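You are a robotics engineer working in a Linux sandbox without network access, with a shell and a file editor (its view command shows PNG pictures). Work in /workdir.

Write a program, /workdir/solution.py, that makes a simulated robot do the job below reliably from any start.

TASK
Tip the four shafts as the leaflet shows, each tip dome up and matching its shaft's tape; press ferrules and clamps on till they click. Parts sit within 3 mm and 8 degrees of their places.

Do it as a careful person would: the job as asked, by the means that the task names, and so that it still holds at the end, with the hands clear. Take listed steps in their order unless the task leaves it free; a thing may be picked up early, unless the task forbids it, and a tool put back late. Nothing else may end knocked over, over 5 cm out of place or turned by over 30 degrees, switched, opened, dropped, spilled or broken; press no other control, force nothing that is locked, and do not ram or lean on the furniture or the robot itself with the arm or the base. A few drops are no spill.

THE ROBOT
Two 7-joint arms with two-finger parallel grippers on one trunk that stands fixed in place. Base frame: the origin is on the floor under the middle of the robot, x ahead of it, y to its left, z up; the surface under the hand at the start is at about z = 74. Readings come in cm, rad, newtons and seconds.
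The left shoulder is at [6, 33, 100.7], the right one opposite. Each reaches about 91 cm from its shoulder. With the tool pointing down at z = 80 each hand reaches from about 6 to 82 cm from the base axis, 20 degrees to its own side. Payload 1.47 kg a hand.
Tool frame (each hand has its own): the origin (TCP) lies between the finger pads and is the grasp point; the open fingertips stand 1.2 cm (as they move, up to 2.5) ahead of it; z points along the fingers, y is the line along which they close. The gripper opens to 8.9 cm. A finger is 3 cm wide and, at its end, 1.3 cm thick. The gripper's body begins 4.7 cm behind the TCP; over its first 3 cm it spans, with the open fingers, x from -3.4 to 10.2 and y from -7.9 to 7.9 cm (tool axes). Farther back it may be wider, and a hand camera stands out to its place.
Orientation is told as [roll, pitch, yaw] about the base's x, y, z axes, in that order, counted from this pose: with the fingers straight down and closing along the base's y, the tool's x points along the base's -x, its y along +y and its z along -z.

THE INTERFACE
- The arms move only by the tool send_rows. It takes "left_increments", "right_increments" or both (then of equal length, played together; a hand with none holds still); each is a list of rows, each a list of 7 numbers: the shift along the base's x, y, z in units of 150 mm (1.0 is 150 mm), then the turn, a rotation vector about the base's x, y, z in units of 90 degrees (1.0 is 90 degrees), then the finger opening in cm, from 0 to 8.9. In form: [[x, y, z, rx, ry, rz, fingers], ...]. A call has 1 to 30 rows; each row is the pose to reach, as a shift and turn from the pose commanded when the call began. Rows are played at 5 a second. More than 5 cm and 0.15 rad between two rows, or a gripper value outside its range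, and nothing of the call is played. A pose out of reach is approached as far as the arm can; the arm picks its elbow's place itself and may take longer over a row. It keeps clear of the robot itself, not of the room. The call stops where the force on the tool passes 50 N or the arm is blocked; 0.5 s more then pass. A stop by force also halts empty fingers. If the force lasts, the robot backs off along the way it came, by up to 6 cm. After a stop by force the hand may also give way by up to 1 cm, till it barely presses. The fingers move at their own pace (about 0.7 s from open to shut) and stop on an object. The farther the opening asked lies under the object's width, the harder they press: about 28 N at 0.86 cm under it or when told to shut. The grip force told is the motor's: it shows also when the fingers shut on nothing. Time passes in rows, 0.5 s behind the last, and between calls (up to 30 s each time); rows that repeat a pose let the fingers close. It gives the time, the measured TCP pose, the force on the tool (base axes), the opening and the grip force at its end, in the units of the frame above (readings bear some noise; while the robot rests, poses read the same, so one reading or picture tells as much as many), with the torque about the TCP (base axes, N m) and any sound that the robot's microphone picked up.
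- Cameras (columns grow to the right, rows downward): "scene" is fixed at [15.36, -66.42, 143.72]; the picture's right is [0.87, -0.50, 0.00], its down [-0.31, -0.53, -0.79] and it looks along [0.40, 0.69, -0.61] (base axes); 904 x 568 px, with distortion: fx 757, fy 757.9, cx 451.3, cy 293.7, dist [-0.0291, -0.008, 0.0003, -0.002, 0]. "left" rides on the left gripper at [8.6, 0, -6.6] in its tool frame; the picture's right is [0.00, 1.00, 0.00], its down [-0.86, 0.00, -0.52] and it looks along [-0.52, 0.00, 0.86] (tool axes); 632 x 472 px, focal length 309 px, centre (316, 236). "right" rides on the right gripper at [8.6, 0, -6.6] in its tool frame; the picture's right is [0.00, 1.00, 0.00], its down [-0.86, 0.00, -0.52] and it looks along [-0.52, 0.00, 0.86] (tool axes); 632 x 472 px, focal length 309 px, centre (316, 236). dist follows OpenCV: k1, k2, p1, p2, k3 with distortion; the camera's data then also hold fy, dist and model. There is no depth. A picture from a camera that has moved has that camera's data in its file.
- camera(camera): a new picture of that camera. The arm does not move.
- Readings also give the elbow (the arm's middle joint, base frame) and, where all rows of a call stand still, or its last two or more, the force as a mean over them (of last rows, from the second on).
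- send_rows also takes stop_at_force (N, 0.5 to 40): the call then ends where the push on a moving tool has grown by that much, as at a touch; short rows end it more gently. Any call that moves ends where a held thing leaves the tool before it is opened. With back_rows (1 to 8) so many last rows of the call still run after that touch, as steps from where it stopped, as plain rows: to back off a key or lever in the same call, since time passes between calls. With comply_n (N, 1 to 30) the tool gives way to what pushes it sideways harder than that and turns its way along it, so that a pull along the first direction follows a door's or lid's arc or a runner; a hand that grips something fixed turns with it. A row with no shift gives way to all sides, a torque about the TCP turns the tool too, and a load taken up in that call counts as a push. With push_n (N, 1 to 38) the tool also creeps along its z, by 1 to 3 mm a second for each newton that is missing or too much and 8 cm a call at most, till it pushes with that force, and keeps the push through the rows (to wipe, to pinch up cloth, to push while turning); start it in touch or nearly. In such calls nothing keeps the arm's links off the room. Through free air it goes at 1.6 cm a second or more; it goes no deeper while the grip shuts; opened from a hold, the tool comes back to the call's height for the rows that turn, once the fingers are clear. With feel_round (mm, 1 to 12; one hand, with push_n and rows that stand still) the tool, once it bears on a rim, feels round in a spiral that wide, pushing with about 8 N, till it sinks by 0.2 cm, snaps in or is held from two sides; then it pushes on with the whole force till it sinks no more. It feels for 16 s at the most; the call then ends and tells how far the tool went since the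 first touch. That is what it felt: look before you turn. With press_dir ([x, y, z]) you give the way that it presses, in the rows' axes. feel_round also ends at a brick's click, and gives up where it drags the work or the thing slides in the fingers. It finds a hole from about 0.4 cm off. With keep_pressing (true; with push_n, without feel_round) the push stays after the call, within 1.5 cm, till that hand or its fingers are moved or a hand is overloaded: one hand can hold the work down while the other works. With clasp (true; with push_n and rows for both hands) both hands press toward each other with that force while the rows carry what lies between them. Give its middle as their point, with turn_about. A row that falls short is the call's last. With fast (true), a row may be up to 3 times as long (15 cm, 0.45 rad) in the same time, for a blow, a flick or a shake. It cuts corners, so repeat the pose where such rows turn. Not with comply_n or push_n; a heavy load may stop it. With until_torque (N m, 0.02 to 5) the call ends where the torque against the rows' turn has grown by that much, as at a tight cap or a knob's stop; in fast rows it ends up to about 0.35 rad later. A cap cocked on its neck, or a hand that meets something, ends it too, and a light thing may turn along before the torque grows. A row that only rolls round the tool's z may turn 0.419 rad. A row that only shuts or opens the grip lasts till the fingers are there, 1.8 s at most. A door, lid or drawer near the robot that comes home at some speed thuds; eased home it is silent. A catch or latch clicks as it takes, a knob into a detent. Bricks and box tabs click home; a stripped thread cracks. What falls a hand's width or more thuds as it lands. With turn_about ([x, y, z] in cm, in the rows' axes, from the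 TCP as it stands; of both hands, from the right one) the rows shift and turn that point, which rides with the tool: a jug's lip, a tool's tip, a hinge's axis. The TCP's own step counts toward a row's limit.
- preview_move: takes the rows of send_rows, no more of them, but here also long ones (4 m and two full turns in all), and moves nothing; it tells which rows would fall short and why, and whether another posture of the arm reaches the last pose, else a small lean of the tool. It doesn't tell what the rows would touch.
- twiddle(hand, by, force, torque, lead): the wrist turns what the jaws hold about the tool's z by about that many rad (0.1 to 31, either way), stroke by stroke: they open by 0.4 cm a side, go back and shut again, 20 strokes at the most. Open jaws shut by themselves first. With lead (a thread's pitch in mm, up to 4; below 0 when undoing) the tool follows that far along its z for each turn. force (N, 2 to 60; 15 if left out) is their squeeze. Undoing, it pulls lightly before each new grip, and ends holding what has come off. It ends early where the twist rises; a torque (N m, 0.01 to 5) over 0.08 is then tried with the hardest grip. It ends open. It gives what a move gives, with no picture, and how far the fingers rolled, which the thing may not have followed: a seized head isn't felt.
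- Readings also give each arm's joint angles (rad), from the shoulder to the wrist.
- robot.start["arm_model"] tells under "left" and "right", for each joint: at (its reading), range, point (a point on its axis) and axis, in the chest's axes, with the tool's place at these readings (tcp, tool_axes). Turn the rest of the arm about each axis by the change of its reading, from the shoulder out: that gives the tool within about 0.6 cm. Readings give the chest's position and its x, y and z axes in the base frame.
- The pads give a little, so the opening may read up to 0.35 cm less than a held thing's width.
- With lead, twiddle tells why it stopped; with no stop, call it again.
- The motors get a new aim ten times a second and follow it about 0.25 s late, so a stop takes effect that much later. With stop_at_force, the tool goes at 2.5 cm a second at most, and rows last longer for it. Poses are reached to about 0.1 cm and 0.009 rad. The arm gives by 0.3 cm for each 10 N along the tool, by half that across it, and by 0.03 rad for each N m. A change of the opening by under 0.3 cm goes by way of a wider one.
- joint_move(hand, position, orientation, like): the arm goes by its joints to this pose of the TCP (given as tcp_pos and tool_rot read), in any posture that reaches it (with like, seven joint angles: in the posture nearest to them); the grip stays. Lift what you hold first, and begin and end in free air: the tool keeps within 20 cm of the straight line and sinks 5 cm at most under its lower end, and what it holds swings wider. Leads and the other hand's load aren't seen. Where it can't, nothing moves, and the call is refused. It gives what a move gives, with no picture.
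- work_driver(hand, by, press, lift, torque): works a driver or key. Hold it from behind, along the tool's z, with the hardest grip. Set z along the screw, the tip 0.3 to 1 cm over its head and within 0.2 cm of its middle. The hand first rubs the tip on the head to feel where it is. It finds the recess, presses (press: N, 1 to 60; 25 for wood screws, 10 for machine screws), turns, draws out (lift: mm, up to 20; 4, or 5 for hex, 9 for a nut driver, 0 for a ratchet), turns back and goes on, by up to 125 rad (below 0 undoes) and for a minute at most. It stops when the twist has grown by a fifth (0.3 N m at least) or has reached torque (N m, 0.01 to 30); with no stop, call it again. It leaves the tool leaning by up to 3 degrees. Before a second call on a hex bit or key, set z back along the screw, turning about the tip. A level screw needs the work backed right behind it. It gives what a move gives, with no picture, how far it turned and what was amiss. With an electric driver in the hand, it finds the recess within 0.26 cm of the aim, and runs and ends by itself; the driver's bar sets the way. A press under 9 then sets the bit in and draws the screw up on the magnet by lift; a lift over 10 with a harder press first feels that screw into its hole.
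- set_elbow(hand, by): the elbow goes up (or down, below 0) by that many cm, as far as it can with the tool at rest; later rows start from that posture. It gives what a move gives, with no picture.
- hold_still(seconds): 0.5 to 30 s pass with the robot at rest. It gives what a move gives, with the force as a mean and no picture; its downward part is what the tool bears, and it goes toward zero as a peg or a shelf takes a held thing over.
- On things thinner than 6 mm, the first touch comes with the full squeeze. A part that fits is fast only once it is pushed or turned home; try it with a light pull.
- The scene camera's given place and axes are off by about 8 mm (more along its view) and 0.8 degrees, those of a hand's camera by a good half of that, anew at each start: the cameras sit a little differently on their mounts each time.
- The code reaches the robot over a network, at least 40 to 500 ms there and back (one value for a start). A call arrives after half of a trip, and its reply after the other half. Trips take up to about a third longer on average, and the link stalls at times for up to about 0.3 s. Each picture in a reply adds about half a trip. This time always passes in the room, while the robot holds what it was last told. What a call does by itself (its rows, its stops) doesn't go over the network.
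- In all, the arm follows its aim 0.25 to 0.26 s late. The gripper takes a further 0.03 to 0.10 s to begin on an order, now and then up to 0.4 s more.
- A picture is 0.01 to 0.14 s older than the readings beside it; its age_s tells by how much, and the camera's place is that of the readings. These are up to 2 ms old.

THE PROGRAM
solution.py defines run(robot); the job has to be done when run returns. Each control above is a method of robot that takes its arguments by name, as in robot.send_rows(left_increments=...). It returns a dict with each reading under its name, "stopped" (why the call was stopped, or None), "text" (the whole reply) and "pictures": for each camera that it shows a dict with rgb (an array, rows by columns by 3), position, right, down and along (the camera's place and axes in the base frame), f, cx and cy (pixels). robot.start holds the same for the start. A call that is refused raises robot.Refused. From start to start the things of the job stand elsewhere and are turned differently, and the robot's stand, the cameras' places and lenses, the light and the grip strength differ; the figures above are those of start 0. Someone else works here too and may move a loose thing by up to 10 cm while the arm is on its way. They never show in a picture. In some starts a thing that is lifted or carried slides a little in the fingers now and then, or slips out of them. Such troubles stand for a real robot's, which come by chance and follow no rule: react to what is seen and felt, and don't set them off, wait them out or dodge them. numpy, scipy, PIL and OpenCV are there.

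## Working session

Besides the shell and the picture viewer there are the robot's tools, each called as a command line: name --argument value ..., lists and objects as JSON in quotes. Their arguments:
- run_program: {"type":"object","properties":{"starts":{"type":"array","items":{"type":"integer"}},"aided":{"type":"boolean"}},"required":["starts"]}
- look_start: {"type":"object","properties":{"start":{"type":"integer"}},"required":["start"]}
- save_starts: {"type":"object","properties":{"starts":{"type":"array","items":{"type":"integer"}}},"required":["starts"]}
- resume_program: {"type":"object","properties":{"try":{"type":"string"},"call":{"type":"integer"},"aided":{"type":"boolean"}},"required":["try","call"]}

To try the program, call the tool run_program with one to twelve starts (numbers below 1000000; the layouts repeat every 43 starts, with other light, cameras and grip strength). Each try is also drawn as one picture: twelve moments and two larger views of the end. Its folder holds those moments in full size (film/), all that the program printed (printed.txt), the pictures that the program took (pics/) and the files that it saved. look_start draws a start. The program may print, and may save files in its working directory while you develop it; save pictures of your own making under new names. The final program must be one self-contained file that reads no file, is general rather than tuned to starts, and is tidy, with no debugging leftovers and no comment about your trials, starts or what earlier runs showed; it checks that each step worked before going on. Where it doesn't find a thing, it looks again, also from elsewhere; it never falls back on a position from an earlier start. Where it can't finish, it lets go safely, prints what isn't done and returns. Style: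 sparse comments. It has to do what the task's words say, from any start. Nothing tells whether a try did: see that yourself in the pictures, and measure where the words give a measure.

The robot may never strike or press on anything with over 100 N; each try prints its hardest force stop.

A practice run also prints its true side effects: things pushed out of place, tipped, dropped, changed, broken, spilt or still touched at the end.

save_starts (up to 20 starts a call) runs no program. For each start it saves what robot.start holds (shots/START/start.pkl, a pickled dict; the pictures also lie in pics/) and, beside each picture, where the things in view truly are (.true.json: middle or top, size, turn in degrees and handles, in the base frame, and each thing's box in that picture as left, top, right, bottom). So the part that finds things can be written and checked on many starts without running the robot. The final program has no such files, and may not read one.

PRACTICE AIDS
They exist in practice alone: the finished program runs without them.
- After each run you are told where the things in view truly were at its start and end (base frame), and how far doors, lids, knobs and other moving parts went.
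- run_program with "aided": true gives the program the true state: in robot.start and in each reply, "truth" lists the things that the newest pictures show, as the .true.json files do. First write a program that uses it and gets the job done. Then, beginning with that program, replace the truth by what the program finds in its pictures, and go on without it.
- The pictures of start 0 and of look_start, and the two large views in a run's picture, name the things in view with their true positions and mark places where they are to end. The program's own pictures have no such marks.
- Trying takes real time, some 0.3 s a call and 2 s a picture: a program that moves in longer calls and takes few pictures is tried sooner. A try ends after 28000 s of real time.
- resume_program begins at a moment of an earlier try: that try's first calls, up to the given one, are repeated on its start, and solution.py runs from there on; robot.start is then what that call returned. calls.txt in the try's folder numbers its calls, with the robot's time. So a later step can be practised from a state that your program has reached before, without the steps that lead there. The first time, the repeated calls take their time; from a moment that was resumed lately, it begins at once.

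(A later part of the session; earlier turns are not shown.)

```bash
cd /workdir; wc -l src/*; cat src/a_core* src/b_hand*
```

```text
   95 src/a_core.py
  294 src/b_hand.py
   61 src/c_shapes.py
   62 src/d_space.py
  160 src/e_station.py
  174 src/f_parts.py
  255 src/g_bench.py
  200 src/h_grasp.py
  151 src/i_handle.py
  353 src/j_job.py
 1805 total
"""Tips four cue shafts: ferrules first, then the tips by tape colour, then the clamps."""
import functools
import heapq
import itertools

import cv2
import numpy as np
from scipy.spatial.transform import Rotation

# Lengths are in cm and angles in degrees. A hand's pose is (x, y, z, yaw, tilt): its fingers
# close along a level line, and a positive tilt lowers its camera.
UP = np.array([0.0, 0.0, 1.0])
TOOL_DOWN = np.diag([-1.0, 1.0, -1.0])
OPEN = 8.9
CAMERA_AT = np.array([8.6, 0.0, -6.6])
CAMERA_PITCH = 31.1
# Straight stretches of an open finger's outline as its camera sees it, in tool axes.
FINGER_OUTLINE = np.array([
    [[-1.45, 4.44, -1.70], [-1.45, 4.44, 0.60]],
    [[-1.00, 4.44, 1.13], [1.00, 4.44, 1.13]],
    [[1.47, 4.72, 1.11], [1.47, 5.00, 1.11]],
    [[1.52, 5.14, 0.70], [1.52, 5.14, -0.20]],
    [[1.02, 5.605, -0.30], [1.02, 5.605, -2.30]]])
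# Joint angles with the elbow out in front, from which the whole work place is in easy reach.
EASY_POSTURE = [-0.6, 0.7, 1.3, 1.9, -0.5, 1.3, -0.6]
rng = np.random.default_rng(0)


class Trouble(Exception):
    """A step did not go as planned."""


class OutOfReach(Trouble):
    """The hand in use cannot get where it is needed."""


def unit(v):
    return v / (np.linalg.norm(v, axis=-1, keepdims=True) + 1e-12)


def turn(yaw):
    c, s = np.cos(np.radians(yaw)), np.sin(np.radians(yaw))
    return np.array([[c, -s, 0], [s, c, 0], [0, 0, 1]])


def tool_axes(yaw, tilt):
    c, s = np.cos(np.radians(tilt)), np.sin(np.radians(tilt))
    return turn(yaw) @ np.array([[c, 0, -s], [0, 1, 0], [s, 0, c]]) @ TOOL_DOWN


def heading(v):
    return np.degrees(np.arctan2(v[1], v[0]))


def finger_reach(width):
    """How far the fingertips stand ahead of the TCP."""
    return np.sqrt(30.25 - (width / 2 - 0.9) ** 2) - 3.0


def maximise(score, start, spread, rounds=16, size=120):
    """Cross-entropy search; score takes an array with one candidate in each row."""
    mean, spread = np.array(start, float), np.array(spread, float)
    cover = np.eye(len(mean))
    for _ in range(rounds):
        steps = rng.standard_normal((size, len(mean))) @ np.linalg.cholesky(cover).T
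        steps[0] = 0
        best = steps[np.argsort(-score(mean + steps * spread))[:size // 7]]
        cover = 0.4 * cover + 0.6 * best.T @ best / len(best) + 1e-8 * np.eye(len(mean))
        mean = mean + best.mean(0) * spread
    return mean, float(score(mean[None])[0])


def sample(image, pixels):
    """Bilinear lookup at (column, row) positions; zero outside the picture."""
    flat = np.clip(pixels, -9, 9999).astype(np.float32).reshape(-1, 2)
    padded = np.zeros((-(-len(flat) // 1024) * 1024, 2), np.float32)
    padded[:len(flat)] = flat
    found = cv2.remap(image, padded.reshape(-1, 1024, 2), None, cv2.INTER_LINEAR)
    return found.reshape(len(padded), -1)[:len(flat)].reshape(pixels.shape[:-1] + image.shape[2:])


def blur(image, sigma):
    return cv2.GaussianBlur(image, (0, 0), sigma)


def cheapest(options, surcharge, limit=np.inf):
    """Yields (cost, option) pairs, cheapest first; each option's surcharge is only worked out when needed."""
    heap = [(cost, k, False, option) for k, (cost, option) in enumerate(options)]
    heapq.heapify(heap)
    while heap and heap[0][0] < limit:
        cost, k, final, option = heapq.heappop(heap)
        if final:
            yield cost, option
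        else:
            heapq.heappush(heap, (cost + surcharge(option), k, True, option))
def ramp(x, zero, one):
    return np.clip((x - zero) / (one - zero), 0, 1)


# By log(red / green), log(green / blue) and log(red), once the board's wood has this colour:
BOARD_COLOUR = np.array([0.73, 0.66, 0.52])
COLOURS = {
    "ferrule": lambda a, b, red: ramp(b - 0.6 * a, 0.14, 0.06) * ramp(a, 0.4, 0.25) * ramp(red, -1.6, -0.25) ** 2,
    "clamp": lambda a, b, red: ramp(a, 0.24, 0.32) * ramp(b, 0.18, 0.28) * ramp(red + 1.6 * a, -0.05, 0.15),
    "blue": lambda a, b, red: ramp(a, -0.05, -0.3) * ramp(b, -0.05, -0.25),
    "green": lambda a, b, red: ramp(a, -0.05, -0.3) * ramp(b, 0.15, 0.35),
    "black": lambda a, b, red: ramp(red, -1.0, -1.35) * ramp(np.hypot(a, b), 0.45, 0.2),
    "brown": lambda a, b, red: ramp(a, 0.27, 0.35) * ramp(a, 0.7, 0.55) * ramp(b, 0.22, 0.34) * ramp(red + 1.6 * a, 0.25, 0.05)}
TIP_COLOURS = ("blue", "brown", "green", "black")


class View:
    """A hand camera's picture, with the corrected place of the camera."""

    def __init__(self, picture, hand):
        given = Rotation.from_matrix(np.array([picture[k] for k in ("right", "down", "along")]).T).as_matrix()
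        self.axes = given @ Rotation.from_rotvec(hand.mount[3:]).as_matrix()
        self.eye = picture["position"] + given @ hand.mount[:3]
        self.tool = given @ camera_in_tool().T
        self.tcp = picture["position"] - self.tool @ CAMERA_AT
        self.focal = picture["f"]
        self.centre = np.array([picture["cx"], picture["cy"]]) - 0.5
        self.rgb = (picture["rgb"] * hand.gains / 255).astype(np.float32)
        self.likenesses = {}
        smooth = blur(self.rgb, 0.8)
        self.slope = [cv2.Sobel(smooth, -1, *order) / 8 for order in ((1, 0), (0, 1))]
        self.clear = np.ones(self.rgb.shape[:2], np.float32)
        width = picture["opening"]
        for side, (thick, start, end) in itertools.product((1, -1), ((0.8, 0, 1.5), (1.3, 1, 5.5), (2.6, 4, 6))):
            corners = np.array(list(itertools.product(
                (-1.55, 1.55), side * (width / 2 + np.array([0, thick])), finger_reach(width) - np.array([start, end]))))
            outline = cv2.convexHull(self.project(self.tcp + corners @ self.tool.T).astype(np.float32))
            cv2.fillConvexPoly(self.clear, np.round(outline).astype(np.int32), 0)
        self.clear = cv2.erode(self.clear, np.ones((3, 3)))
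        self.depth = np.full(self.clear.shape, 999, np.float32)

    def hide_behind(self, boxes):
        """From now on, what lies behind these boxes counts as unseen."""
        rows, columns = self.clear.shape
        pixels = np.dstack(np.meshgrid(np.arange(columns), np.arange(rows)))
        rays = np.dstack([(pixels - self.centre) / self.focal, np.ones((rows, columns))]).astype(np.float32) @ self.axes.T.astype(np.float32)
        self.depth[:] = 999
        for box in boxes:
            self.depth = np.minimum(self.depth, box.hit(self.eye, rays))
        self.depth = cv2.erode(self.depth, np.ones((3, 3)))

    def project(self, points):
        d = (points - self.eye) @ self.axes
        return self.focal * d[..., :2] / np.maximum(d[..., 2:], 0.1) + self.centre

    def sees(self, points, slip=0.0):
        pixels = self.project(points) + slip
        return sample(self.clear, pixels) * (sample(self.depth, pixels) > (points - self.eye) @ self.axes[:, 2] - 0.7)

    def colour(self, points):
        return sample(self.rgb, self.project(points))

    def features(self):
        """Rays in the camera's axes toward distinctive spots, and their descriptions."""
        grey = (255 * np.clip(self.rgb.mean(2), 0, 1)).astype(np.uint8)
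        spots, descriptions = cv2.SIFT_create(1500, contrastThreshold=0.015).detectAndCompute(grey, self.clear.astype(np.uint8))
        pixels = np.array([spot.pt for spot in spots]).reshape(-1, 2) - 0.25
        return unit(np.column_stack([(pixels - self.centre) / self.focal, np.ones(len(pixels))])), descriptions

    def likeness(self, kind):
        """How much each pixel looks like a part of this kind, from 0 to 1."""
        if kind not in self.likenesses:
            red, green, blue = np.log(blur(self.rgb, 0.6) + 0.04).transpose(2, 0, 1)
            self.likenesses[kind] = COLOURS[kind](red - green, green - blue, red).astype(np.float32)
        return self.likenesses[kind]

    def match(self, contour, kind=None, slip=0.0):
        """For each candidate contour: how well the picture bears it out, and how much of it shows."""
        points, steps, outward = contour
        pixels = self.project(points)
        along = (self.project(points + 0.01 * steps) - pixels) * 100
        length = np.sqrt((along ** 2).sum(-1))
        across = along[..., ::-1] * [1, -1] / (length[..., None] + 1e-9)
        pixels = pixels + slip
        weight = length * self.sees(points, slip)
        slope = sample(self.slope[0], pixels) * across[..., :1] + sample(self.slope[1], pixels) * across[..., 1:]
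        slope = np.sqrt((slope ** 2).sum(-1))
        value = np.sqrt(slope / (slope + 0.25))
        if kind:
            image, out = self.likeness(kind), across * outward[..., None]
            value += 0.15 * sum(sample(image, pixels - gap * out) - sample(image, pixels + gap * out) for gap in (1.3, 3.5))
        return (value * weight).sum(-1), weight.sum(-1)


def camera_in_tool():
    c, s = np.cos(np.radians(CAMERA_PITCH)), np.sin(np.radians(CAMERA_PITCH))
    return np.array([[0, 1, 0], [-c, 0, -s], [-s, 0, c]]).T


def align(views, mount_play=(1e-4, 1e-6)):
    """Corrects the views' places so that the features they share agree.

    Returns the features' positions and the correction that is common to all views."""
    found = [view.features() for view in views]
    pairs, rays = [], []
    for i, j in itertools.combinations(range(len(views)), 2):
        if min(len(found[i][0]), len(found[j][0])) > 8 and np.linalg.norm(views[i].eye - views[j].eye) > 3:
            matches = [m for m, rival in cv2.BFMatcher().knnMatch(found[i][1], found[j][1], k=2) if m.distance < 0.75 * rival.distance]
            pairs += [(i, j)] * len(matches)
            rays += [(found[i][0][m.queryIdx], found[j][0][m.trainIdx]) for m in matches]
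    if len(pairs) < 20:
        return np.zeros((0, 3)), np.zeros(6)
    pairs, rays, rows = np.array(pairs), np.array(rays), np.arange(len(pairs))
    given_eyes, given_axes = np.array([view.eye for view in views]), np.array([view.axes for view in views])
    prior = np.vstack([np.tile(np.repeat([0.05, 0.0012], 3), (len(views), 1)), np.repeat(mount_play, 3)]).ravel()
    change = np.zeros((len(views) + 1, 6))
    for tolerance in np.geomspace(2 + 12 * mount_play[0], 0.25, 14) / views[0].focal:
        eyes = given_eyes + np.einsum("nij,nj->ni", given_axes, change[:-1, :3] + change[-1, :3])
        axes = given_axes @ Rotation.from_rotvec(change[:-1, 3:] + change[-1, 3:]).as_matrix()
        first, second = np.einsum("nkij,nkj->kni", axes[pairs], rays)
        base, normal = eyes[pairs[:, 1]] - eyes[pairs[:, 0]], np.cross(first, second)
        ranges = [(np.cross(base, ray) * normal).sum(1) / ((normal ** 2).sum(1) + 1e-9) for ray in (second, first)]
        points = eyes[pairs[:, 0]] + ranges[0][:, None] * first
        levers = np.cross(first, np.cross(second, base)), np.cross(second, np.cross(base, first))
        scale = tolerance * np.sqrt((levers[0] ** 2 + levers[1] ** 2).sum(1))
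        miss = (base * normal).sum(1) / scale
        weight = (np.minimum(*ranges) > 6) * (np.maximum(*ranges) < 70) / (1 + (miss / 2) ** 2) ** 2
        slopes = np.zeros((len(pairs),) + change.shape)
        for k, sign in enumerate((-1, 1)):
            slopes[rows, pairs[:, k]] = np.einsum("nij,nki->nkj", axes[pairs[:, k]], np.stack([sign * normal, levers[k]], 1)).reshape(-1, 6)
        slopes[:, -1] = slopes.sum(1)
        slopes = slopes.reshape(len(pairs), -1) / scale[:, None]
        change -= np.linalg.solve((slopes.T * weight) @ slopes + np.diag(prior ** -2),
                                  slopes.T @ (weight * miss) + change.ravel() / prior ** 2).reshape(-1, 6)
    for view, eye, turned in zip(views, eyes, axes):
        view.eye, view.axes = eye, turned
    return points[weight > 0.5], change[-1]


def fit_mount(hand, pictures):
    """Finds the camera's turn on its mount from the scene, and its shift from the outline of the open fingers."""
    brightest = dict(pictures[0], rgb=np.max([picture["rgb"] for picture in pictures], 0))
    outline = np.concatenate([FINGER_OUTLINE, FINGER_OUTLINE * [1, -1, 1]])
    steps = np.repeat(outline[:, 1] - outline[:, 0], 12, 0) / 12
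    points = np.repeat(outline[:, 0], 12, 0) + steps * np.tile(np.arange(12) + 0.5, len(outline))[:, None]

    def score(shifts):
        moved = view.tcp + (points - shifts[:, None] @ camera_in_tool().T) @ view.tool.T
        return agreement([view], lambda _: (moved, steps @ view.tool.T, None))

    for play in (0.5, 0.03):
        hand.mount = hand.mount + align([View(picture, hand) for picture in pictures], (play, 0.01))[1]
        view = View(brightest, hand)
        view.clear[:] = 1
        fits = [maximise(score, np.zeros(3), play * np.array([0.3, 0.4, 0.8]), size=300) for _ in range(3)]
        hand.mount[:3] += max(fits, key=lambda fit: fit[1])[0]


def between(start, path, step, angle):
    """Poses along a path, at most step and angle apart."""
    poses = []
    for pose in np.array(path, float):
        change = pose - start
        count = max(1, int(np.ceil(max(np.linalg.norm(change[:3]) / step, np.linalg.norm(change[3:]) / angle))))
        poses += [start + change * (k + 1) / count for k in range(count)]
        start = pose
    return poses


class Hand:
    def __init__(self, robot, side):
        self.robot, self.side = robot, side
        self.left = 1 if side == "left" else -1
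        self.mount, self.gains, self.ready = np.zeros(6), np.ones(3), False
        self.width, self.grasp, self.held_width, self.snapped = OPEN, None, 0.0, False
        self.reading, self.offsets = robot.start, []
        self.pose, self.axes = np.zeros(5), np.eye(3)
        self.sync()

    def read(self, name):
        return np.array(self.reading[f"{self.side}_{name}"])

    @property
    def opening(self):
        return float(self.read("width"))

    @property
    def twisted(self):
        """Whether the arm has drifted into a posture in which its joints soon meet their ends."""
        swivel, lean, _, _, _, wrist, _ = self.read("joint angles")
        return wrist < 0 or swivel > 1.5 or (lean < 0 and swivel < -0.5)

    def untwist(self):
        """Goes by the joints from high above the table to the easy posture."""
        self.reading = self.heed(self.robot.joint_move(
            hand=self.side, position=[40, 10 * self.left, 106], orientation=[0, 0, self.left * np.pi / 2], like=EASY_POSTURE))
        self.pose[3], self.axes = 90 * self.left, np.eye(3)
        self.sync()

    def sync(self):
        """Takes the measured pose for the commanded one."""
        self.pose[:3], self.offsets = self.read("tcp_pos"), []
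        axes = Rotation.from_euler("xyz", self.read("tool_rot")).as_matrix() @ TOOL_DOWN
        if np.abs(axes - self.axes).max() > 0.02:
            self.axes = axes
            self.pose[3] += (heading(axes[:, 1]) - self.pose[3] + 90) % 360 - 180
            self.pose[4] = np.degrees(np.arctan2(-axes[2, 0], -axes[2, 2]))

    def trim(self):
        """Corrects the commanded position by the latest readings taken in free air."""
        if self.offsets:
            mean = np.mean(self.offsets[-8:], 0)
            self.pose[:3] += mean
            self.offsets = [offset - mean for offset in self.offsets[-8:]]

    def unwound(self, yaw):
        """The equal yaw that lies within the wrist's travel."""
        return self.left * ((self.left * yaw + 75) % 360 - 75)

    def rows(self, poses):
        turns = Rotation.from_matrix([tool_axes(*pose[3:]) @ self.axes.T for pose in poses]).as_rotvec() / (np.pi / 2)
        for k in range(1, len(turns)):
            turns[k] = min(turns[k], turns[k] - 4 * unit(turns[k]), key=lambda way: np.linalg.norm(way - turns[k - 1]))
        return {self.side + "_increments": [
            [*map(float, (pose[:3] - self.pose[:3]) / 15), *map(float, rot), float(self.width)] for pose, rot in zip(poses, turns)]}

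    def heed(self, reply):
        self.snapped |= any(line.startswith("heard") and "snap" in line for line in reply["text"].splitlines())
        return reply

    def can_follow(self, path):
        try:
            text = self.heed(self.robot.preview_move(**self.rows(between(self.pose, path, 60, 60))))["text"]
        except self.robot.Refused:
            return False
        if "short" in text: note("  preview", path[-1], text[:200])  # DEV
        return "short" not in text

    def follow(self, path, step=4.0, hold=1, **options):
        """Plays the path; returns why it was stopped, or None."""
        poses = between(self.pose, path, step, 7) + [np.array(path[-1], float)] * hold
        for first in range(0, len(poses), 24):
            some = poses[first:first + 24]
            self.reading = self.heed(self.robot.send_rows(**self.rows(some), **options))
            if self.reading["stopped"] or "heard" in self.reading["text"] or "push_n" in options: note("  rows", options, self.reading["t"], self.read("tcp_pos"), self.read("force"), brief(self.reading["text"]))  # DEV
            self.pose, self.axes = some[-1].copy(), tool_axes(*some[-1][3:])
            stopped = self.reading["stopped"] or ("out of reach" in self.reading["text"] and "out of reach")
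            if stopped or "push_n" in options:
                self.sync()
            elif np.linalg.norm(self.read("force")) < 2.5:
                self.offsets.append(self.read("tcp_pos") - self.pose[:3])
            if stopped:
                return stopped
        return None

    def move(self, path, **options):
        if stopped := self.follow(path, **options):
            raise Trouble(f"a move was stopped: {stopped}")

    def shift(self, by, **options):
        self.move([self.pose + [*by, 0, 0]], **options)

    def lower(self, by, step=0.15, force=4):
        """Goes down until something is touched, and says whether it was."""
        start = self.pose.copy()
        stopped = self.follow([start - [0, 0, by, 0, 0]], step=step, hold=0, stop_at_force=force)
        if stopped and "as much as was asked" not in stopped:
            raise Trouble(f"a move was stopped: {stopped}")
        self.pose[:2], push = start[:2], self.read("force")[2]
        if push > force:
            self.shift(0.03 * (push - 1) * UP)
        return bool(stopped) or push > force

    def press(self, force, rows=3, **options):
        """Pushes along the fingers; returns how high the TCP then is."""
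        self.follow([self.pose], hold=rows, push_n=force, **options)
        return self.pose[2]

    def grip(self, width):
        self.width = min(width, OPEN)
        self.follow([self.pose], hold=1)
        return self.opening

    def picture(self):
        reply = self.heed(self.robot.camera(camera=self.side))
        keep(self, reply)  # DEV
        return dict(reply["pictures"][self.side], opening=self.opening)

    def look(self):
        return View(self.picture(), self)


def camera_pose(eye, yaw, tilt):
    return np.array([*(eye - tool_axes(yaw, tilt) @ CAMERA_AT), yaw, tilt])
```

```bash
cd /workdir; cat src/c_shapes* src/f_parts*
```

```text
class Shape:
    """A round body. Rims are (radius, height, facing), walls (radius, from, to); a rim that faces
    neither way is only a line round the body."""

    def __init__(self, radius, half, rims=None, walls=None):
        self.radius, self.half = radius, half
        self.rims = rims or [(radius, half, 1), (radius, -half, -1)]
        self.walls = walls or [(radius, -half, half)]

    def contour(self, eye, centres, axes):
        """Points on the edges seen from eye, steps along them, and which side is outside (0: neither)."""
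        height = ((eye - centres) * axes).sum(1, keepdims=True)
        level = eye - centres - height * axes
        toward = unit(level)[:, None]
        beside = np.cross(axes[:, None], toward)
        centres, axes, pieces = centres[:, None], axes[:, None], []
        share = np.linspace(-1, 1, 21)[1::2]

        def graze(radius):
            return np.arccos(np.minimum(1, radius / (np.linalg.norm(level, axis=1, keepdims=True) + 1e-9)))

        def spoke(angle):
            return np.cos(angle)[..., None] * toward + np.sin(angle)[..., None] * beside

        for radius, at, facing in self.rims:
            near, open_to_eye = graze(radius), facing * (height - at) > 0
            arcs = [(near * share, near, -facing * ~open_to_eye)]
            if facing:
                arcs.append((np.pi + (np.pi - near) * share, (np.pi - near) * open_to_eye, facing * open_to_eye))
            for angle, span, outline in arcs:
                pieces.append((centres + at * axes + radius * spoke(angle), spoke(angle + np.pi / 2) * (0.2 * radius * span[..., None]),
                               -outline * np.ones_like(angle)))
        for (radius, low, high), side in itertools.product(self.walls, (1, -1)):
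            at = low + (high - low) * (np.arange(5)[:, None] + 0.5) / 5
            points = centres + at * axes + radius * spoke(side * graze(radius))
            pieces.append((points, axes * np.full((5, 1), (high - low) / 5), np.full(points.shape[:2], -side)))
        return [np.concatenate(column, 1) for column in zip(*pieces)]


FERRULE = Shape(0.64, 0.935)
TIP = Shape(0.675, 0.34)
DOME = 0.12
CLAMP = Shape(1.03, 2.3, [(1.0, 2.2, 1), (1.03, 1.29, 0), (1.03, -1.47, 0), (1.03, -2.32, -1)], [(1.03, 1.29, 2.12), (1.03, -2.32, -1.47)])
SHAFT = Shape(0.64, 0, [(0.39, 7.1, 1), (0.64, 5.7, 0), (0.64, 4.2, 0), (0.64, 3.0, 0)], [(0.39, 6.2, 7.1), (0.64, 3.0, 5.7)])
FERRULED_SHAFT = Shape(0.64, 0, [(0.64, 7.75, 1), (0.64, 5.7, 0), (0.64, 4.2, 0), (0.64, 3.0, 0)], [(0.64, 3.0, 7.7)])
TIPPED_SHAFT = Shape(0.64, 0, [(0.64, 5.7, 0), (0.64, 4.2, 0), (0.64, 3.0, 0)], [(0.64, 3.0, 7.2)])
SHAFT_FOOT = Shape(0.64, 0, [(0.64, 4.2, 0), (0.64, 3.0, 0)], [(0.64, 3.0, 4.8)])


def shape_of(kind):
    return {"ferrule": FERRULE, "clamp": CLAMP}.get(kind, TIP)


def agreement(views, contour_for, kind=None):
    sums = np.sum([view.match(contour_for(view), kind) for view in views], 0)
    return sums[0] / (sums[1] + 20)


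def shape_score(views, shape, centres, axes=UP, kind=None):
    axes = unit(axes) + 0 * centres
    return agreement(views, lambda view: shape.contour(view.eye, centres, axes), kind)
RING = np.array([turn(angle)[:2, 0] for angle in range(0, 360, 30)])
DISC = np.array([spot for spot in itertools.product(np.linspace(-1, 1, 21), repeat=2) if np.hypot(*spot) <= 1])


class Part:
    """A loose part. Its axis points to the end that belongs on top, where that is known."""

    def __init__(self, kind, centre, axis, score):
        self.kind, self.centre, self.axis, self.score = kind, centre, axis, score
        self.shape = shape_of(kind)
        self.known_way = False

    @property
    def lean(self):
        return np.degrees(np.arccos(np.clip(self.axis[2], -1, 1)))

    @property
    def bottom(self):
        return self.centre[2] - drop(self.shape, self.axis)

    def solid(self):
        side = unit(np.cross(self.axis, [0.6, 0.8, 0.1]))
        half = [self.shape.radius, self.shape.radius, self.shape.half + (DOME if self.shape is TIP else 0)]
        return Solid(self.centre, half, np.column_stack([side, np.cross(self.axis, side), self.axis]), rounded=True)

    def disc(self, spots, end):
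        """Points on an end face, from spots on the unit disc."""
        return self.centre + np.column_stack([self.shape.radius * spots, np.full(len(spots), end * self.shape.half)]) @ self.solid().axes.T

    def skin(self):
        return np.vstack([self.disc(RING, end) for end in (-1, 0, 1)])

    def moved(self, rotation, shift):
        part = Part(self.kind, rotation @ self.centre + shift, rotation @ self.axis, self.score)
        part.known_way = self.known_way
        return part


def among(part, others):
    """How many of the others are of the part's kind and at its place."""
    return sum(other.kind == part.kind and np.linalg.norm(other.centre - part.centre) < 1.2 for other in others)


def drop(shape, axes):
    """How far below its middle a body reaches."""
    return shape.half * np.abs(axes[..., 2]) + shape.radius * np.hypot(axes[..., 0], axes[..., 1])


def find_seeds(views, station, kind, count, near=None, reach=0.0):
    """The places where the views agree on a blob of the part's colour, strongest first."""
    cell, size = 0.2, shape_of(kind).radius
    us, vs, heights = np.arange(-26, station.leaflet + 2, cell), np.arange(-30, 30, cell), np.arange(0.5, 5.8, 0.4)
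    if reach:
        us, vs = (middle + np.arange(-reach - 2, reach + 2, cell) for middle in station.local(near)[:2])
        heights = np.arange(max(near[2] - station.table - 2, 0.5), near[2] - station.table + 2.2, 0.4)
    grid = station.middle + np.stack(np.meshgrid(heights, us, vs, indexing="ij"), -1)[..., [1, 2, 0]] @ station.axes.T
    total = seen = 0
    for view in views:
        both = sample(np.dstack([view.likeness(kind) * view.clear, view.clear]), view.project(grid))
        total, seen = total + both[..., 0], seen + both[..., 1]
    mean = (total / np.maximum(seen, 2.5)).astype(np.float32)
    strength = np.array([blur(level, 0.4 * size / cell) - blur(level, 1.6 * size / cell) for level in mean])
    for foot in station.shafts:
        strength[(np.linalg.norm((grid - foot)[..., :2], axis=-1) < 1.3) & (grid[..., 2] < foot[2] + 6.3)] = 0
    strength[:, us > station.leaflet - 0.4] = 0
    if reach:
        strength[:, np.linalg.norm((grid[0] - near)[..., :2], axis=-1) > reach] = 0
    seeds = []
    while len(seeds) < count and strength.max() > 0.1:
        seeds.append(grid.reshape(-1, 3)[strength.argmax()])
        strength[:, np.linalg.norm((grid[0] - seeds[-1])[..., :2], axis=-1) < 1.8 * size] = 0
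    return seeds


def evidence(views, station, kind, poses, slips=None):
    """How much outline the views bear out for each pose, less a little for hovering in the air."""
    shape, axes = shape_of(kind), unit(poses[:, 3:6])
    total = size = 0
    for k, view in enumerate(views):
        scale = view.focal / np.linalg.norm(view.eye - poses[:, :3].mean(0))
        borne, shown = view.match(shape.contour(view.eye, poses[:, :3], axes), kind, 0 if slips is None else scale * slips[:, k, None])
        total, size = total + borne - 0.3 * shown, size + scale * (7 * shape.radius + 4 * shape.half) * (1.4 if shape is CLAMP else 1)
    hover = np.abs((poses[:, 2] - drop(shape, axes))[:, None] - station.table - [0, 1, 1.65, 3]).min(1)
    return total / size - 0.06 * np.clip(hover - 0.1, 0, 0.4)


def judged(views, kind, pose):
    return Part(kind, pose[:3], unit(pose[3:6]), shape_score(views, shape_of(kind), pose[None, :3], pose[3:6], kind)[0])


def fit_part(views, station, kind, seed):
    """The pose of a part near the seed that best explains the views."""
    shape = shape_of(kind)
    views = [view for view in views if view.sees(seed) > 0.5]
    if len(views) < 2:
        return Part(kind, seed, UP, 0.0)
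    blobs = [blur(view.likeness(kind), 0.4 * shape.radius * view.focal / np.linalg.norm(view.eye - seed)) for view in views]
    inset = max(shape.half - 0.5, 0.2)

    def filled(poses):
        spine = poses[:, None, :3] + np.array([[-inset], [0], [inset]]) * unit(poses[:, None, 3:])
        return np.mean([sample(blob, view.project(spine)) for view, blob in zip(views, blobs)], (0, 2))

    def score(poses):
        return evidence(views, station, kind, poses) + 0.1 * np.minimum(filled(poses) - 0.5, 0)

    axes = rng.standard_normal((6000, 3))
    axes[:1000] *= [0, 0, 1]
    axes[1000:3000] *= [1, 1, 0]
    axes = unit(axes)
    poses = np.hstack([seed + inset * rng.uniform(-1.3, 1.3, (6000, 1)).clip(-1, 1) * axes + 0.25 * rng.standard_normal(axes.shape), axes])
    fill, fits = filled(poses), []
    spread = np.array([0.15, 0.15, 0.2] + [0.1 / shape.half ** 0.7] * 3)
    for family, free, tries in ((slice(0, 1000), [0, 0, 0], 1), (slice(1000, 3000), [1, 1, 0], 1), (slice(3000, None), [1, 1, 1], 2)):
        some = poses[family][np.argsort(-fill[family])[:250]]
        scores = score(some)
        for _ in range(tries):
            start = some[scores.argmax()]
            fits.append(maximise(score, start, spread * [1, 1, 1, *free], 9, 70))
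            scores[np.abs(some[:, 3:] @ start[3:]) > 0.9] -= 0.1
    pose, _ = max(fits, key=lambda fit: fit[1])
    return judged(views, kind, maximise(score, [*pose[:3], *unit(pose[3:])], [0.05] * 6, 8, 70)[0])


def refine_part(views, station, part):
    """Fits the pose anew from close views, each of which may be a little out of register."""
    def score(poses):
        slips = poses[:, 6:].reshape(len(poses), -1, 2)
        return evidence(views, station, part.kind, poses, slips) - 1.2 * (slips ** 2).mean((1, 2))

    def polish(pose, reach, rounds):
        return maximise(score, pose, reach * np.array([0.1] * 3 + [0.15 / part.shape.half ** 0.5] * 3 + [0.04] * 2 * len(views)), rounds, 140)

    starts = [part.axis] + ([unit(part.axis + 0.6 * turn(yaw)[0]) for yaw in (0, 90, 180, 270)] if part.shape is TIP else [-part.axis])
    pose, _ = max((polish([*part.centre, *axis] + [0, 0] * len(views), 1, 9) for axis in starts), key=lambda fit: fit[1])
    pose, _ = polish(pose, 0.4, 10)
    for view, slip in zip(views, pose[6:].reshape(-1, 2)):
        view.centre = view.centre + slip * view.focal / np.linalg.norm(view.eye - pose[:3])
    return judged(views, part.kind, pose)


def end_faces(views, part, end):
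    """The log brightness over one end of the part, in each view that shows it."""
    face = part.disc(0.76 * DISC, end)
    return [np.log(view.colour(face).max(1) + 0.02) for view in views
            if end * unit(view.eye - part.centre) @ part.axis > 0.35 and view.sees(face).mean() > 0.95]


def dome_shading(faces):
    """How much a tip's face darkens toward its rim: about 0.035 on a dome, and nothing on the flat."""
    terms = np.column_stack([(DISC ** 2).sum(1), DISC, np.ones(len(DISC))])
    return -np.median([np.linalg.lstsq(terms, face, rcond=None)[0][0] for face in faces])


def find_top(views, part, guess):
    """Turns the part's axis to the end that belongs on top: a tip's dome, or the closed end of the others."""
    votes = []
    for end in (1, -1):
        faces = end_faces(views, part, end)
        if faces and part.shape is not TIP:
            votes.append(end * np.clip(0.06 - np.median([np.median(np.abs(face - np.median(face))) for face in faces]), -0.06, 1))
        elif faces and end * part.axis[2] > 0.5:
            votes.append(end * (dome_shading(faces) - 0.008))
    note("  top votes", part.kind, part.axis, np.array(votes) * 100)  # DEV
    part.known_way = bool(votes)
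    if (sum(votes) if votes else part.axis @ guess) < 0:
        part.axis = -part.axis


def has_its_colour(views, part):
    points = np.vstack([part.disc(0.7 * RING, end) for end in ((-0.75, 0.75) if part.shape is CLAMP else (0,))])
    share = max(np.average(sample(view.likeness(part.kind), view.project(points)), weights=view.sees(points) + 1e-6) for view in views)
    note("  colour", part.kind, round(share, 2))  # DEV
    return share > (0.12 if part.shape is FERRULE else 0.45)
```

```bash
cd /workdir; cat src/d_space* src/g_bench*
```

```text
class Solid:
    """A box, or a cylinder along its own z."""

    def __init__(self, centre, half, axes=np.eye(3), rounded=False):
        self.centre, self.half, self.axes, self.rounded = np.array(centre, float), np.array(half, float), axes, rounded
        self.span = np.abs(axes) @ self.half

    def distance(self, points):
        d = np.abs((points - self.centre) @ self.axes)
        d = np.stack([np.hypot(d[:, 0], d[:, 1]), d[:, 2]], 1) - self.half[1:] if self.rounded else d - self.half
        return np.linalg.norm(np.maximum(d, 0), axis=1) + np.minimum(d.max(1), 0)

    def hit(self, eye, rays):
        """How far along each ray from the eye the solid's box begins; 999 where it is missed."""
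        start, rays = ((eye - self.centre) @ self.axes).astype(np.float32), rays @ self.axes.astype(np.float32) + 1e-9
        near, far = 0, 999
        for k in range(3):
            ends = [(side * float(self.half[k]) - start[k]) / rays[..., k] for side in (-1, 1)]
            near, far = np.maximum(near, np.minimum(*ends)), np.minimum(far, np.maximum(*ends))
        return np.where(near < far, near, 999).astype(np.float32)


def clearance(points, solids, cap=1.0):
    """The least distance from the points to any solid, up to cap."""
    least, low, high = cap, points.min(0), points.max(0)
    for solid in solids:
        reach = solid.span + max(least, 0)
        if (solid.centre - reach < high).all() and (solid.centre + reach > low).all():
            near = points[points[:, 2] < solid.centre[2] + reach[2]]
            near = near[(np.abs(near - solid.centre) < reach).all(1)]
            if len(near):
                least = min(least, solid.distance(near).min())
    return least


def box_skin(x, y, z, spacing):
    lines = [np.linspace(low, high, int(np.ceil((high - low) / spacing)) + 1) for low, high in (x, y, z)]
    skin = np.ones([len(line) for line in lines], bool)
    skin[1:-1, 1:-1, 1:-1] = False
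    return np.stack(np.meshgrid(*lines, indexing="ij"), -1)[skin]


FINGER_SKIN = np.vstack([box_skin((-1.5, 1.5), (0, 1.3), (-4, 0), 0.4), box_skin((-1.5, 1.5), (0, 2.8), (-6.5, -4), 0.8)])
BODY_SKIN = np.vstack([
    box_skin((-1.5, 1.5), (-7.9, 7.9), (-8, -4.4), 1.0), box_skin((-3.5, 3.5), (-5.3, 5.3), (-8, -4.7), 1.0),
    box_skin((-5.6, 4.5), (-5.3, 5.3), (-19, -7.7), 1.5), box_skin((6.8, 10.4), (-2, 2), (-9.5, -4.7), 1.0),
    box_skin((4.5, 9), (-1, 1), (-15, -9), 1.5), box_skin((-8, 8), (-8, 8), (-31, -19), 3.0)])
REACH = 69.0


def finger_points(pose, opening):
    finger = FINGER_SKIN + [0, opening / 2, finger_reach(opening)]
    return pose[:3] + np.vstack([finger, finger * [1, -1, 1]]) @ tool_axes(*pose[3:]).T


def body_points(pose):
    return pose[:3] + BODY_SKIN @ tool_axes(*pose[3:]).T


def strain(hand, pose):
    """The distance from the shoulder to the wrist."""
    return np.linalg.norm(pose[:3] - 24.7 * tool_axes(*pose[3:])[:, 2] - [6, 33 * hand.left, 100.7])
OVERVIEWS = [((30, 12, 114), 0, -5), ((32, 0, 110), 0, 0), ((34, -10, 114), 25, -10)]
# Close views, as the hand's tilt, how far above the picture's middle the part shows, and its distance.
CLOSE_VIEWS = [(20, 11, 14.5), (10, 10, 16.5), (0, 8, 19.5), (-15, 5, 22)]
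# How well the pictures bear out a part that is plainly there.
SURE = {FERRULE: 0.6, CLAMP: 0.48, TIP: 0.55}
LAYER = 6.2


class Bench:
    """What is known of the work place, and how the hands get about it and look at it."""

    def __init__(self, robot):
        self.hands = [Hand(robot, "right"), Hand(robot, "left")]
        self.hand = self.station = None
        self.parts, self.clutter = [], []
        # Finds that proved to be no parts, finds that are the neighbours', failed grasps, and things that came in the way.
        self.mistakes, self.foreign, self.blocked, self.alarms = [], [], [], []

    def solids(self, without=None):
        station = self.station
        return (station.fixed_solids() + station.board_solids() + station.shaft_solids()
                + [part.solid() for part in self.parts if part is not without])

    def airspace(self):
        """What a hand on its way keeps clear of: the fixed things, and a layer that covers all loose ones."""
        station = self.station
        layers = [Solid(station.point(0, 0), [28, 80, LAYER], station.axes)] + station.yards(7, 7)
        return station.fixed_solids() + station.shaft_solids() + layers + [part.solid() for part in self.perched()]

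    def perched(self):
        """The loose parts that sit on a shaft."""
        return [part for part in self.parts if any(self.station.is_on(shaft, part.centre) for shaft in range(4))]

    def hand_points(self, pose, openings=()):
        hand = self.hand
        points = [finger_points(pose, opening)[::3] for opening in (hand.width, *openings)] + [body_points(pose)]
        if hand.grasp:
            points.append(hand.grasp.load.moved(tool_axes(*pose[3:]), pose[:3]).skin())
        return np.vstack(points)

    def above(self, pose):
        """The pose raised until the hand and its load are over all loose things."""
        return pose + [0, 0, max(self.station.table + LAYER + 0.7 - self.hand_points(pose)[:, 2].min(), 2.0), 0, 0]

    def is_free(self, pose, solids, openings=()):
        return clearance(self.hand_points(pose, openings), solids, 0.6) >= 0.6

    def rise(self, openings=()):
        """Goes straight up until the hand is over everything, also with its fingers at these openings."""
        hand, solids = self.hand, self.airspace()
        height = next((height for height in np.arange(0, 14, 0.5) if self.is_free(hand.pose + [0, 0, height, 0, 0], solids, openings)), 6)
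        if height:
            hand.follow([hand.pose + [0, 0, height, 0, 0]], step=1.5, hold=0)

    def open_to(self, width):
        if width != self.hand.width:
            self.rise(np.linspace(self.hand.width, width, 5)[1:])
            self.hand.grip(width)

    def route(self, goal, start=None):
        """The lowest clear path up, across and down to the goal, or None."""
        start = self.hand.pose if start is None else start
        solids, hub = self.airspace(), self.station.point(-11, 0)
        for rise, by_hub in sorted(itertools.product((0, 1, 2, 4, 6, 8, 11, 15, 20), (False, True)), key=lambda way: way[0] + 7 * way[1]):
            level = max(start[2], goal[2]) + rise
            places = [(start, start)] + [(hub, start), (hub, goal)] * by_hub + [(goal, goal)]
            across = [np.array([*place[:2], level, *attitude[3:]]) for place, attitude in places]
            if all(self.is_free(pose, solids) for pose in between(across[0], across, 2, 10)):
                return across + [goal]
        return None

    def try_travel(self, goal):
        self.hand.trim()
        path = self.route(goal) if strain(self.hand, goal) < REACH else None
        if not path or not self.hand.can_follow(path):
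            return False
        self.hand.move(path, hold=2)
        return True

    def travel(self, goal):
        if not self.try_travel(goal):
            raise OutOfReach("no way to the next place")

    def withdraw(self, hand, level):
        """Goes up and back from the work as far as the arm allows."""
        x, y, z, yaw, tilt = hand.pose
        hand.follow([[x, y, max(z, level - 12), yaw, tilt], [min(x, 42), y, max(z, level), yaw, tilt]], hold=0)

    def untwist(self):
        """Brings a twisted arm back to the easy posture; says whether it was twisted."""
        twisted = self.hand.twisted
        if twisted:
            note("untwist", self.hand.read("joint angles"))  # DEV
            self.withdraw(self.hand, 104)
            self.hand.untwist()
        return twisted

    def park(self, hand):
        if hand is self.hand:
            self.untwist()
        self.withdraw(hand, 102 if self.station else 112)
        hand.move([[30, 48 * hand.left, 112, 60 * hand.left, 0]])

    def use(self, hand):
        if hand is not self.hand:
            if self.hand:
                self.park(self.hand)
            self.hand = hand
            hand.grip(OPEN)
        if not hand.ready:
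            self.get_ready()

    def overview(self, shift):
        hand, pictures = self.hand, []
        for (x, y, z), yaw, tilt in OVERVIEWS:
            hand.follow([camera_pose(np.array([x, y * hand.left, z]) + shift, yaw * hand.left, tilt)], hold=2)
            pictures.append(hand.picture())
        return pictures

    def find_rack(self):
        hand = self.hand = self.hands[0]
        for shift in ([0, 0, 0], [6, 0, 0], [0, 8, 2], [0, -8, 2]):
            pictures = self.overview(shift)
            fit_mount(hand, pictures)
            middle, yaw = spot_rack([View(picture, hand) for picture in pictures])
            if middle is not None:
                self.station = Station(middle, yaw)
                return
        raise Trouble("the rack was not found")

    def get_ready(self):
        """Calibrates the hand's camera while it looks the place over."""
        hand = self.hand
        pictures = self.overview([0, 0, 0])
        survey = self.survey_pictures(0)
        fit_mount(hand, pictures + survey)
        views = [View(picture, hand) for picture in survey]
        align(views)
        if not self.station.tapes:
            self.station.fit_shafts(views)
        self.station.fit_board(views)
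        hand.gains = BOARD_COLOUR / self.station.board_colour(views)
        hand.ready = True
        note("ready", hand.side, hand.mount * [1, 1, 1, 57, 57, 57], hand.gains, len(survey), self.station.middle, self.station.quality, self.station.board)  # DEV
        self.take_stock(survey)

    def survey_pictures(self, spread):
        hand, station, pictures = self.hand, self.station, []
        self.untwist()
        places = [(u, v) for k, v in enumerate(np.array([-15, -5, 5, 15]) * (1 + 0.35 * spread) * -hand.left) for u in (-18, -2)[::1 - k % 2 * 2]]
        for u, v in places:
            for pull, yaw in itertools.product((0, 4, 8, 12), hand.left * np.array([90, 120, 60, 150, 30, 0])):
                eye = station.point(u + spread, v, 25)
                eye = eye + pull * unit(([6, 33 * hand.left, 0] - eye) * [1, 1, 0])
                toward = turn(yaw)[:, 0] @ (station.point(-10, 0.1 * spread * v) - eye)
                pose = camera_pose(eye, yaw, np.clip(-27 + 0.9 * toward, -45, 10))
                if self.is_free(pose, self.airspace()) and self.try_travel(pose):
                    pictures.append(hand.picture())
                    break
        return pictures

    def survey(self, spread=0):
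        self.open_to(OPEN)
        self.take_stock(self.survey_pictures(spread))

    def take_stock(self, pictures):
        """Finds the board, the loose parts and the neighbours' things in the pictures of a survey."""
        station = self.station
        views = [View(picture, self.hand) for picture in pictures]
        points, _ = align(views)
        station.fit_board(views)
        if not station.tapes:
            station.fit_leaflet(views)
            station.read_tapes(views)
        for view in views:
            view.hide_behind(station.blinds())
        wanted, known, self.parts = station.wanted(), self.parts, self.perched()
        for part in self.parts:
            if part.kind in wanted:
                wanted.remove(part.kind)
        found = [fit_part(views, station, kind, seed) for kind in dict.fromkeys(wanted)
                 for seed in find_seeds(views, station, kind, wanted.count(kind) + 4)]
        for part in sorted(found, key=lambda part: -part.score + SURE[part.shape] - 0.08 * among(part, known) + self.doubt(part)):
            taken = station.shaft_solids() + [other.solid() for other in self.parts]
            if part.kind in wanted and self.is_credible(part) and clearance(part.centre[None], taken) > 0.3:
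                self.parts.append(part)
                wanted.remove(part.kind)
        if not wanted and not any(station.is_abroad(part.centre) for part in self.parts):
            self.foreign += [part for part in found if station.is_abroad(part.centre)]
        local = station.local(points)
        raised = points[station.is_abroad(points) & (local[:, 2] > 0.5) & (local[:, 2] < 7) & (local[:, 0] < station.leaflet - 1)]
        self.clutter = [point for point in raised if (np.linalg.norm(raised - point, axis=1) < 0.8).sum() > 2]
        note("stock", station.tapes, station.leaflet, station.board, len(self.clutter), "missing", wanted, *[f"\n   {p.kind} {p.centre} {p.lean:.0f} {p.score:.2f}" + "?" * (p not in self.parts) for p in self.parts + [p for p in found if p not in self.parts and p.score > 0.5]])  # DEV

    def doubt(self, part):
        return 0.3 * self.station.is_abroad(part.centre) + 0.12 * among(part, self.mistakes)

    def is_credible(self, part):
        """Whether a find may be one of the job's parts; in a neighbour's place it must be plain to see, and new there."""
        if self.station.is_abroad(part.centre):
            return part.score > SURE[part.shape] + 0.03 and part.bottom < self.station.table + 1.5 and not among(part, self.foreign)
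        return part.score > SURE[part.shape] - 0.13

    def close_view(self, part, taken):
        """A close picture of the part from a side that adds to the views taken, or None."""
        hand, skin = self.hand, part.skin()
        blockers = self.solids(part)[1:]
        blockers += [Solid(point, [0.4] * 3) for point in self.clutter if 1.2 < part.solid().distance(point[None])[0] < 6]
        options = []
        for yaw, (tilt, up, distance) in itertools.product(range(-30, 300, 15), CLOSE_VIEWS):
            yaw, sight = yaw * hand.left, np.radians(CAMERA_PITCH - up)
            toward = tool_axes(yaw, tilt) @ [-np.sin(sight), 0, np.cos(sight)]
            alike = max([toward @ unit(part.centre - view.eye) for view in taken], default=0.6)
            end_on = abs(toward @ part.axis) if 50 < part.lean < 130 and len(taken) != 1 else 0
            travel = abs(yaw - hand.pose[3]) / 600 + max(abs(yaw * hand.left - 100) - 100, 0) / 150
            options.append(((distance - 14) / 25 + 3 * max(alike - 0.6, 0) + travel - end_on, (part.centre - distance * toward, yaw, tilt)))

        def hidden(option):
            pose = camera_pose(*option)
            if strain(hand, pose) > REACH or not self.is_free(pose, self.airspace()):
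                return np.inf
            return 2 * np.mean(np.min([solid.hit(option[0], skin - option[0]) for solid in blockers], 0) < 0.96)

        for _, option in itertools.islice(cheapest(options, hidden), 6):
            if self.try_travel(camera_pose(*option)):
                view = hand.look()
                view.hide_behind(self.station.blinds() + [other.solid() for other in self.parts if other is not part])
                return view
        return None

    def inspect(self, part):
        """Measures the part from close by, following it if it has moved a little; False if it is not there."""
        self.open_to(OPEN)
        views, seen, sure = [], part, SURE[part.shape]
        while len(views) < 5:
            self.untwist()
            view = self.close_view(seen, views)
            if not view:
                break
            views.append(view)
            if len(views) < 3:
                continue
            seeds = [seen.centre] + find_seeds(views, self.station, part.kind, 1, seen.centre, 2.2)
            fits = [fit_part(views, self.station, part.kind, seed) for seed in seeds]
            seen = refine_part(views, self.station, max(fits, key=lambda fit: fit.score))
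            find_top(views, seen, part.axis)
            note("inspect", len(views), seen.kind, seen.centre, seen.axis, round(seen.lean), round(seen.score, 2), seen.known_way, truth_near(seen.centre))  # DEV
            if seen.score < sure - 0.25 or (seen.score > sure - 0.05 and (seen.known_way or seen.shape is TIP)):
                break
        if seen is part:
            raise OutOfReach(f"no way to look at the {part.kind}")
        if not self.is_credible(seen) or not has_its_colour(views, seen):
            return False
        part.centre, part.axis, part.score, part.known_way = seen.centre, seen.axis, seen.score, seen.known_way
        return True
```

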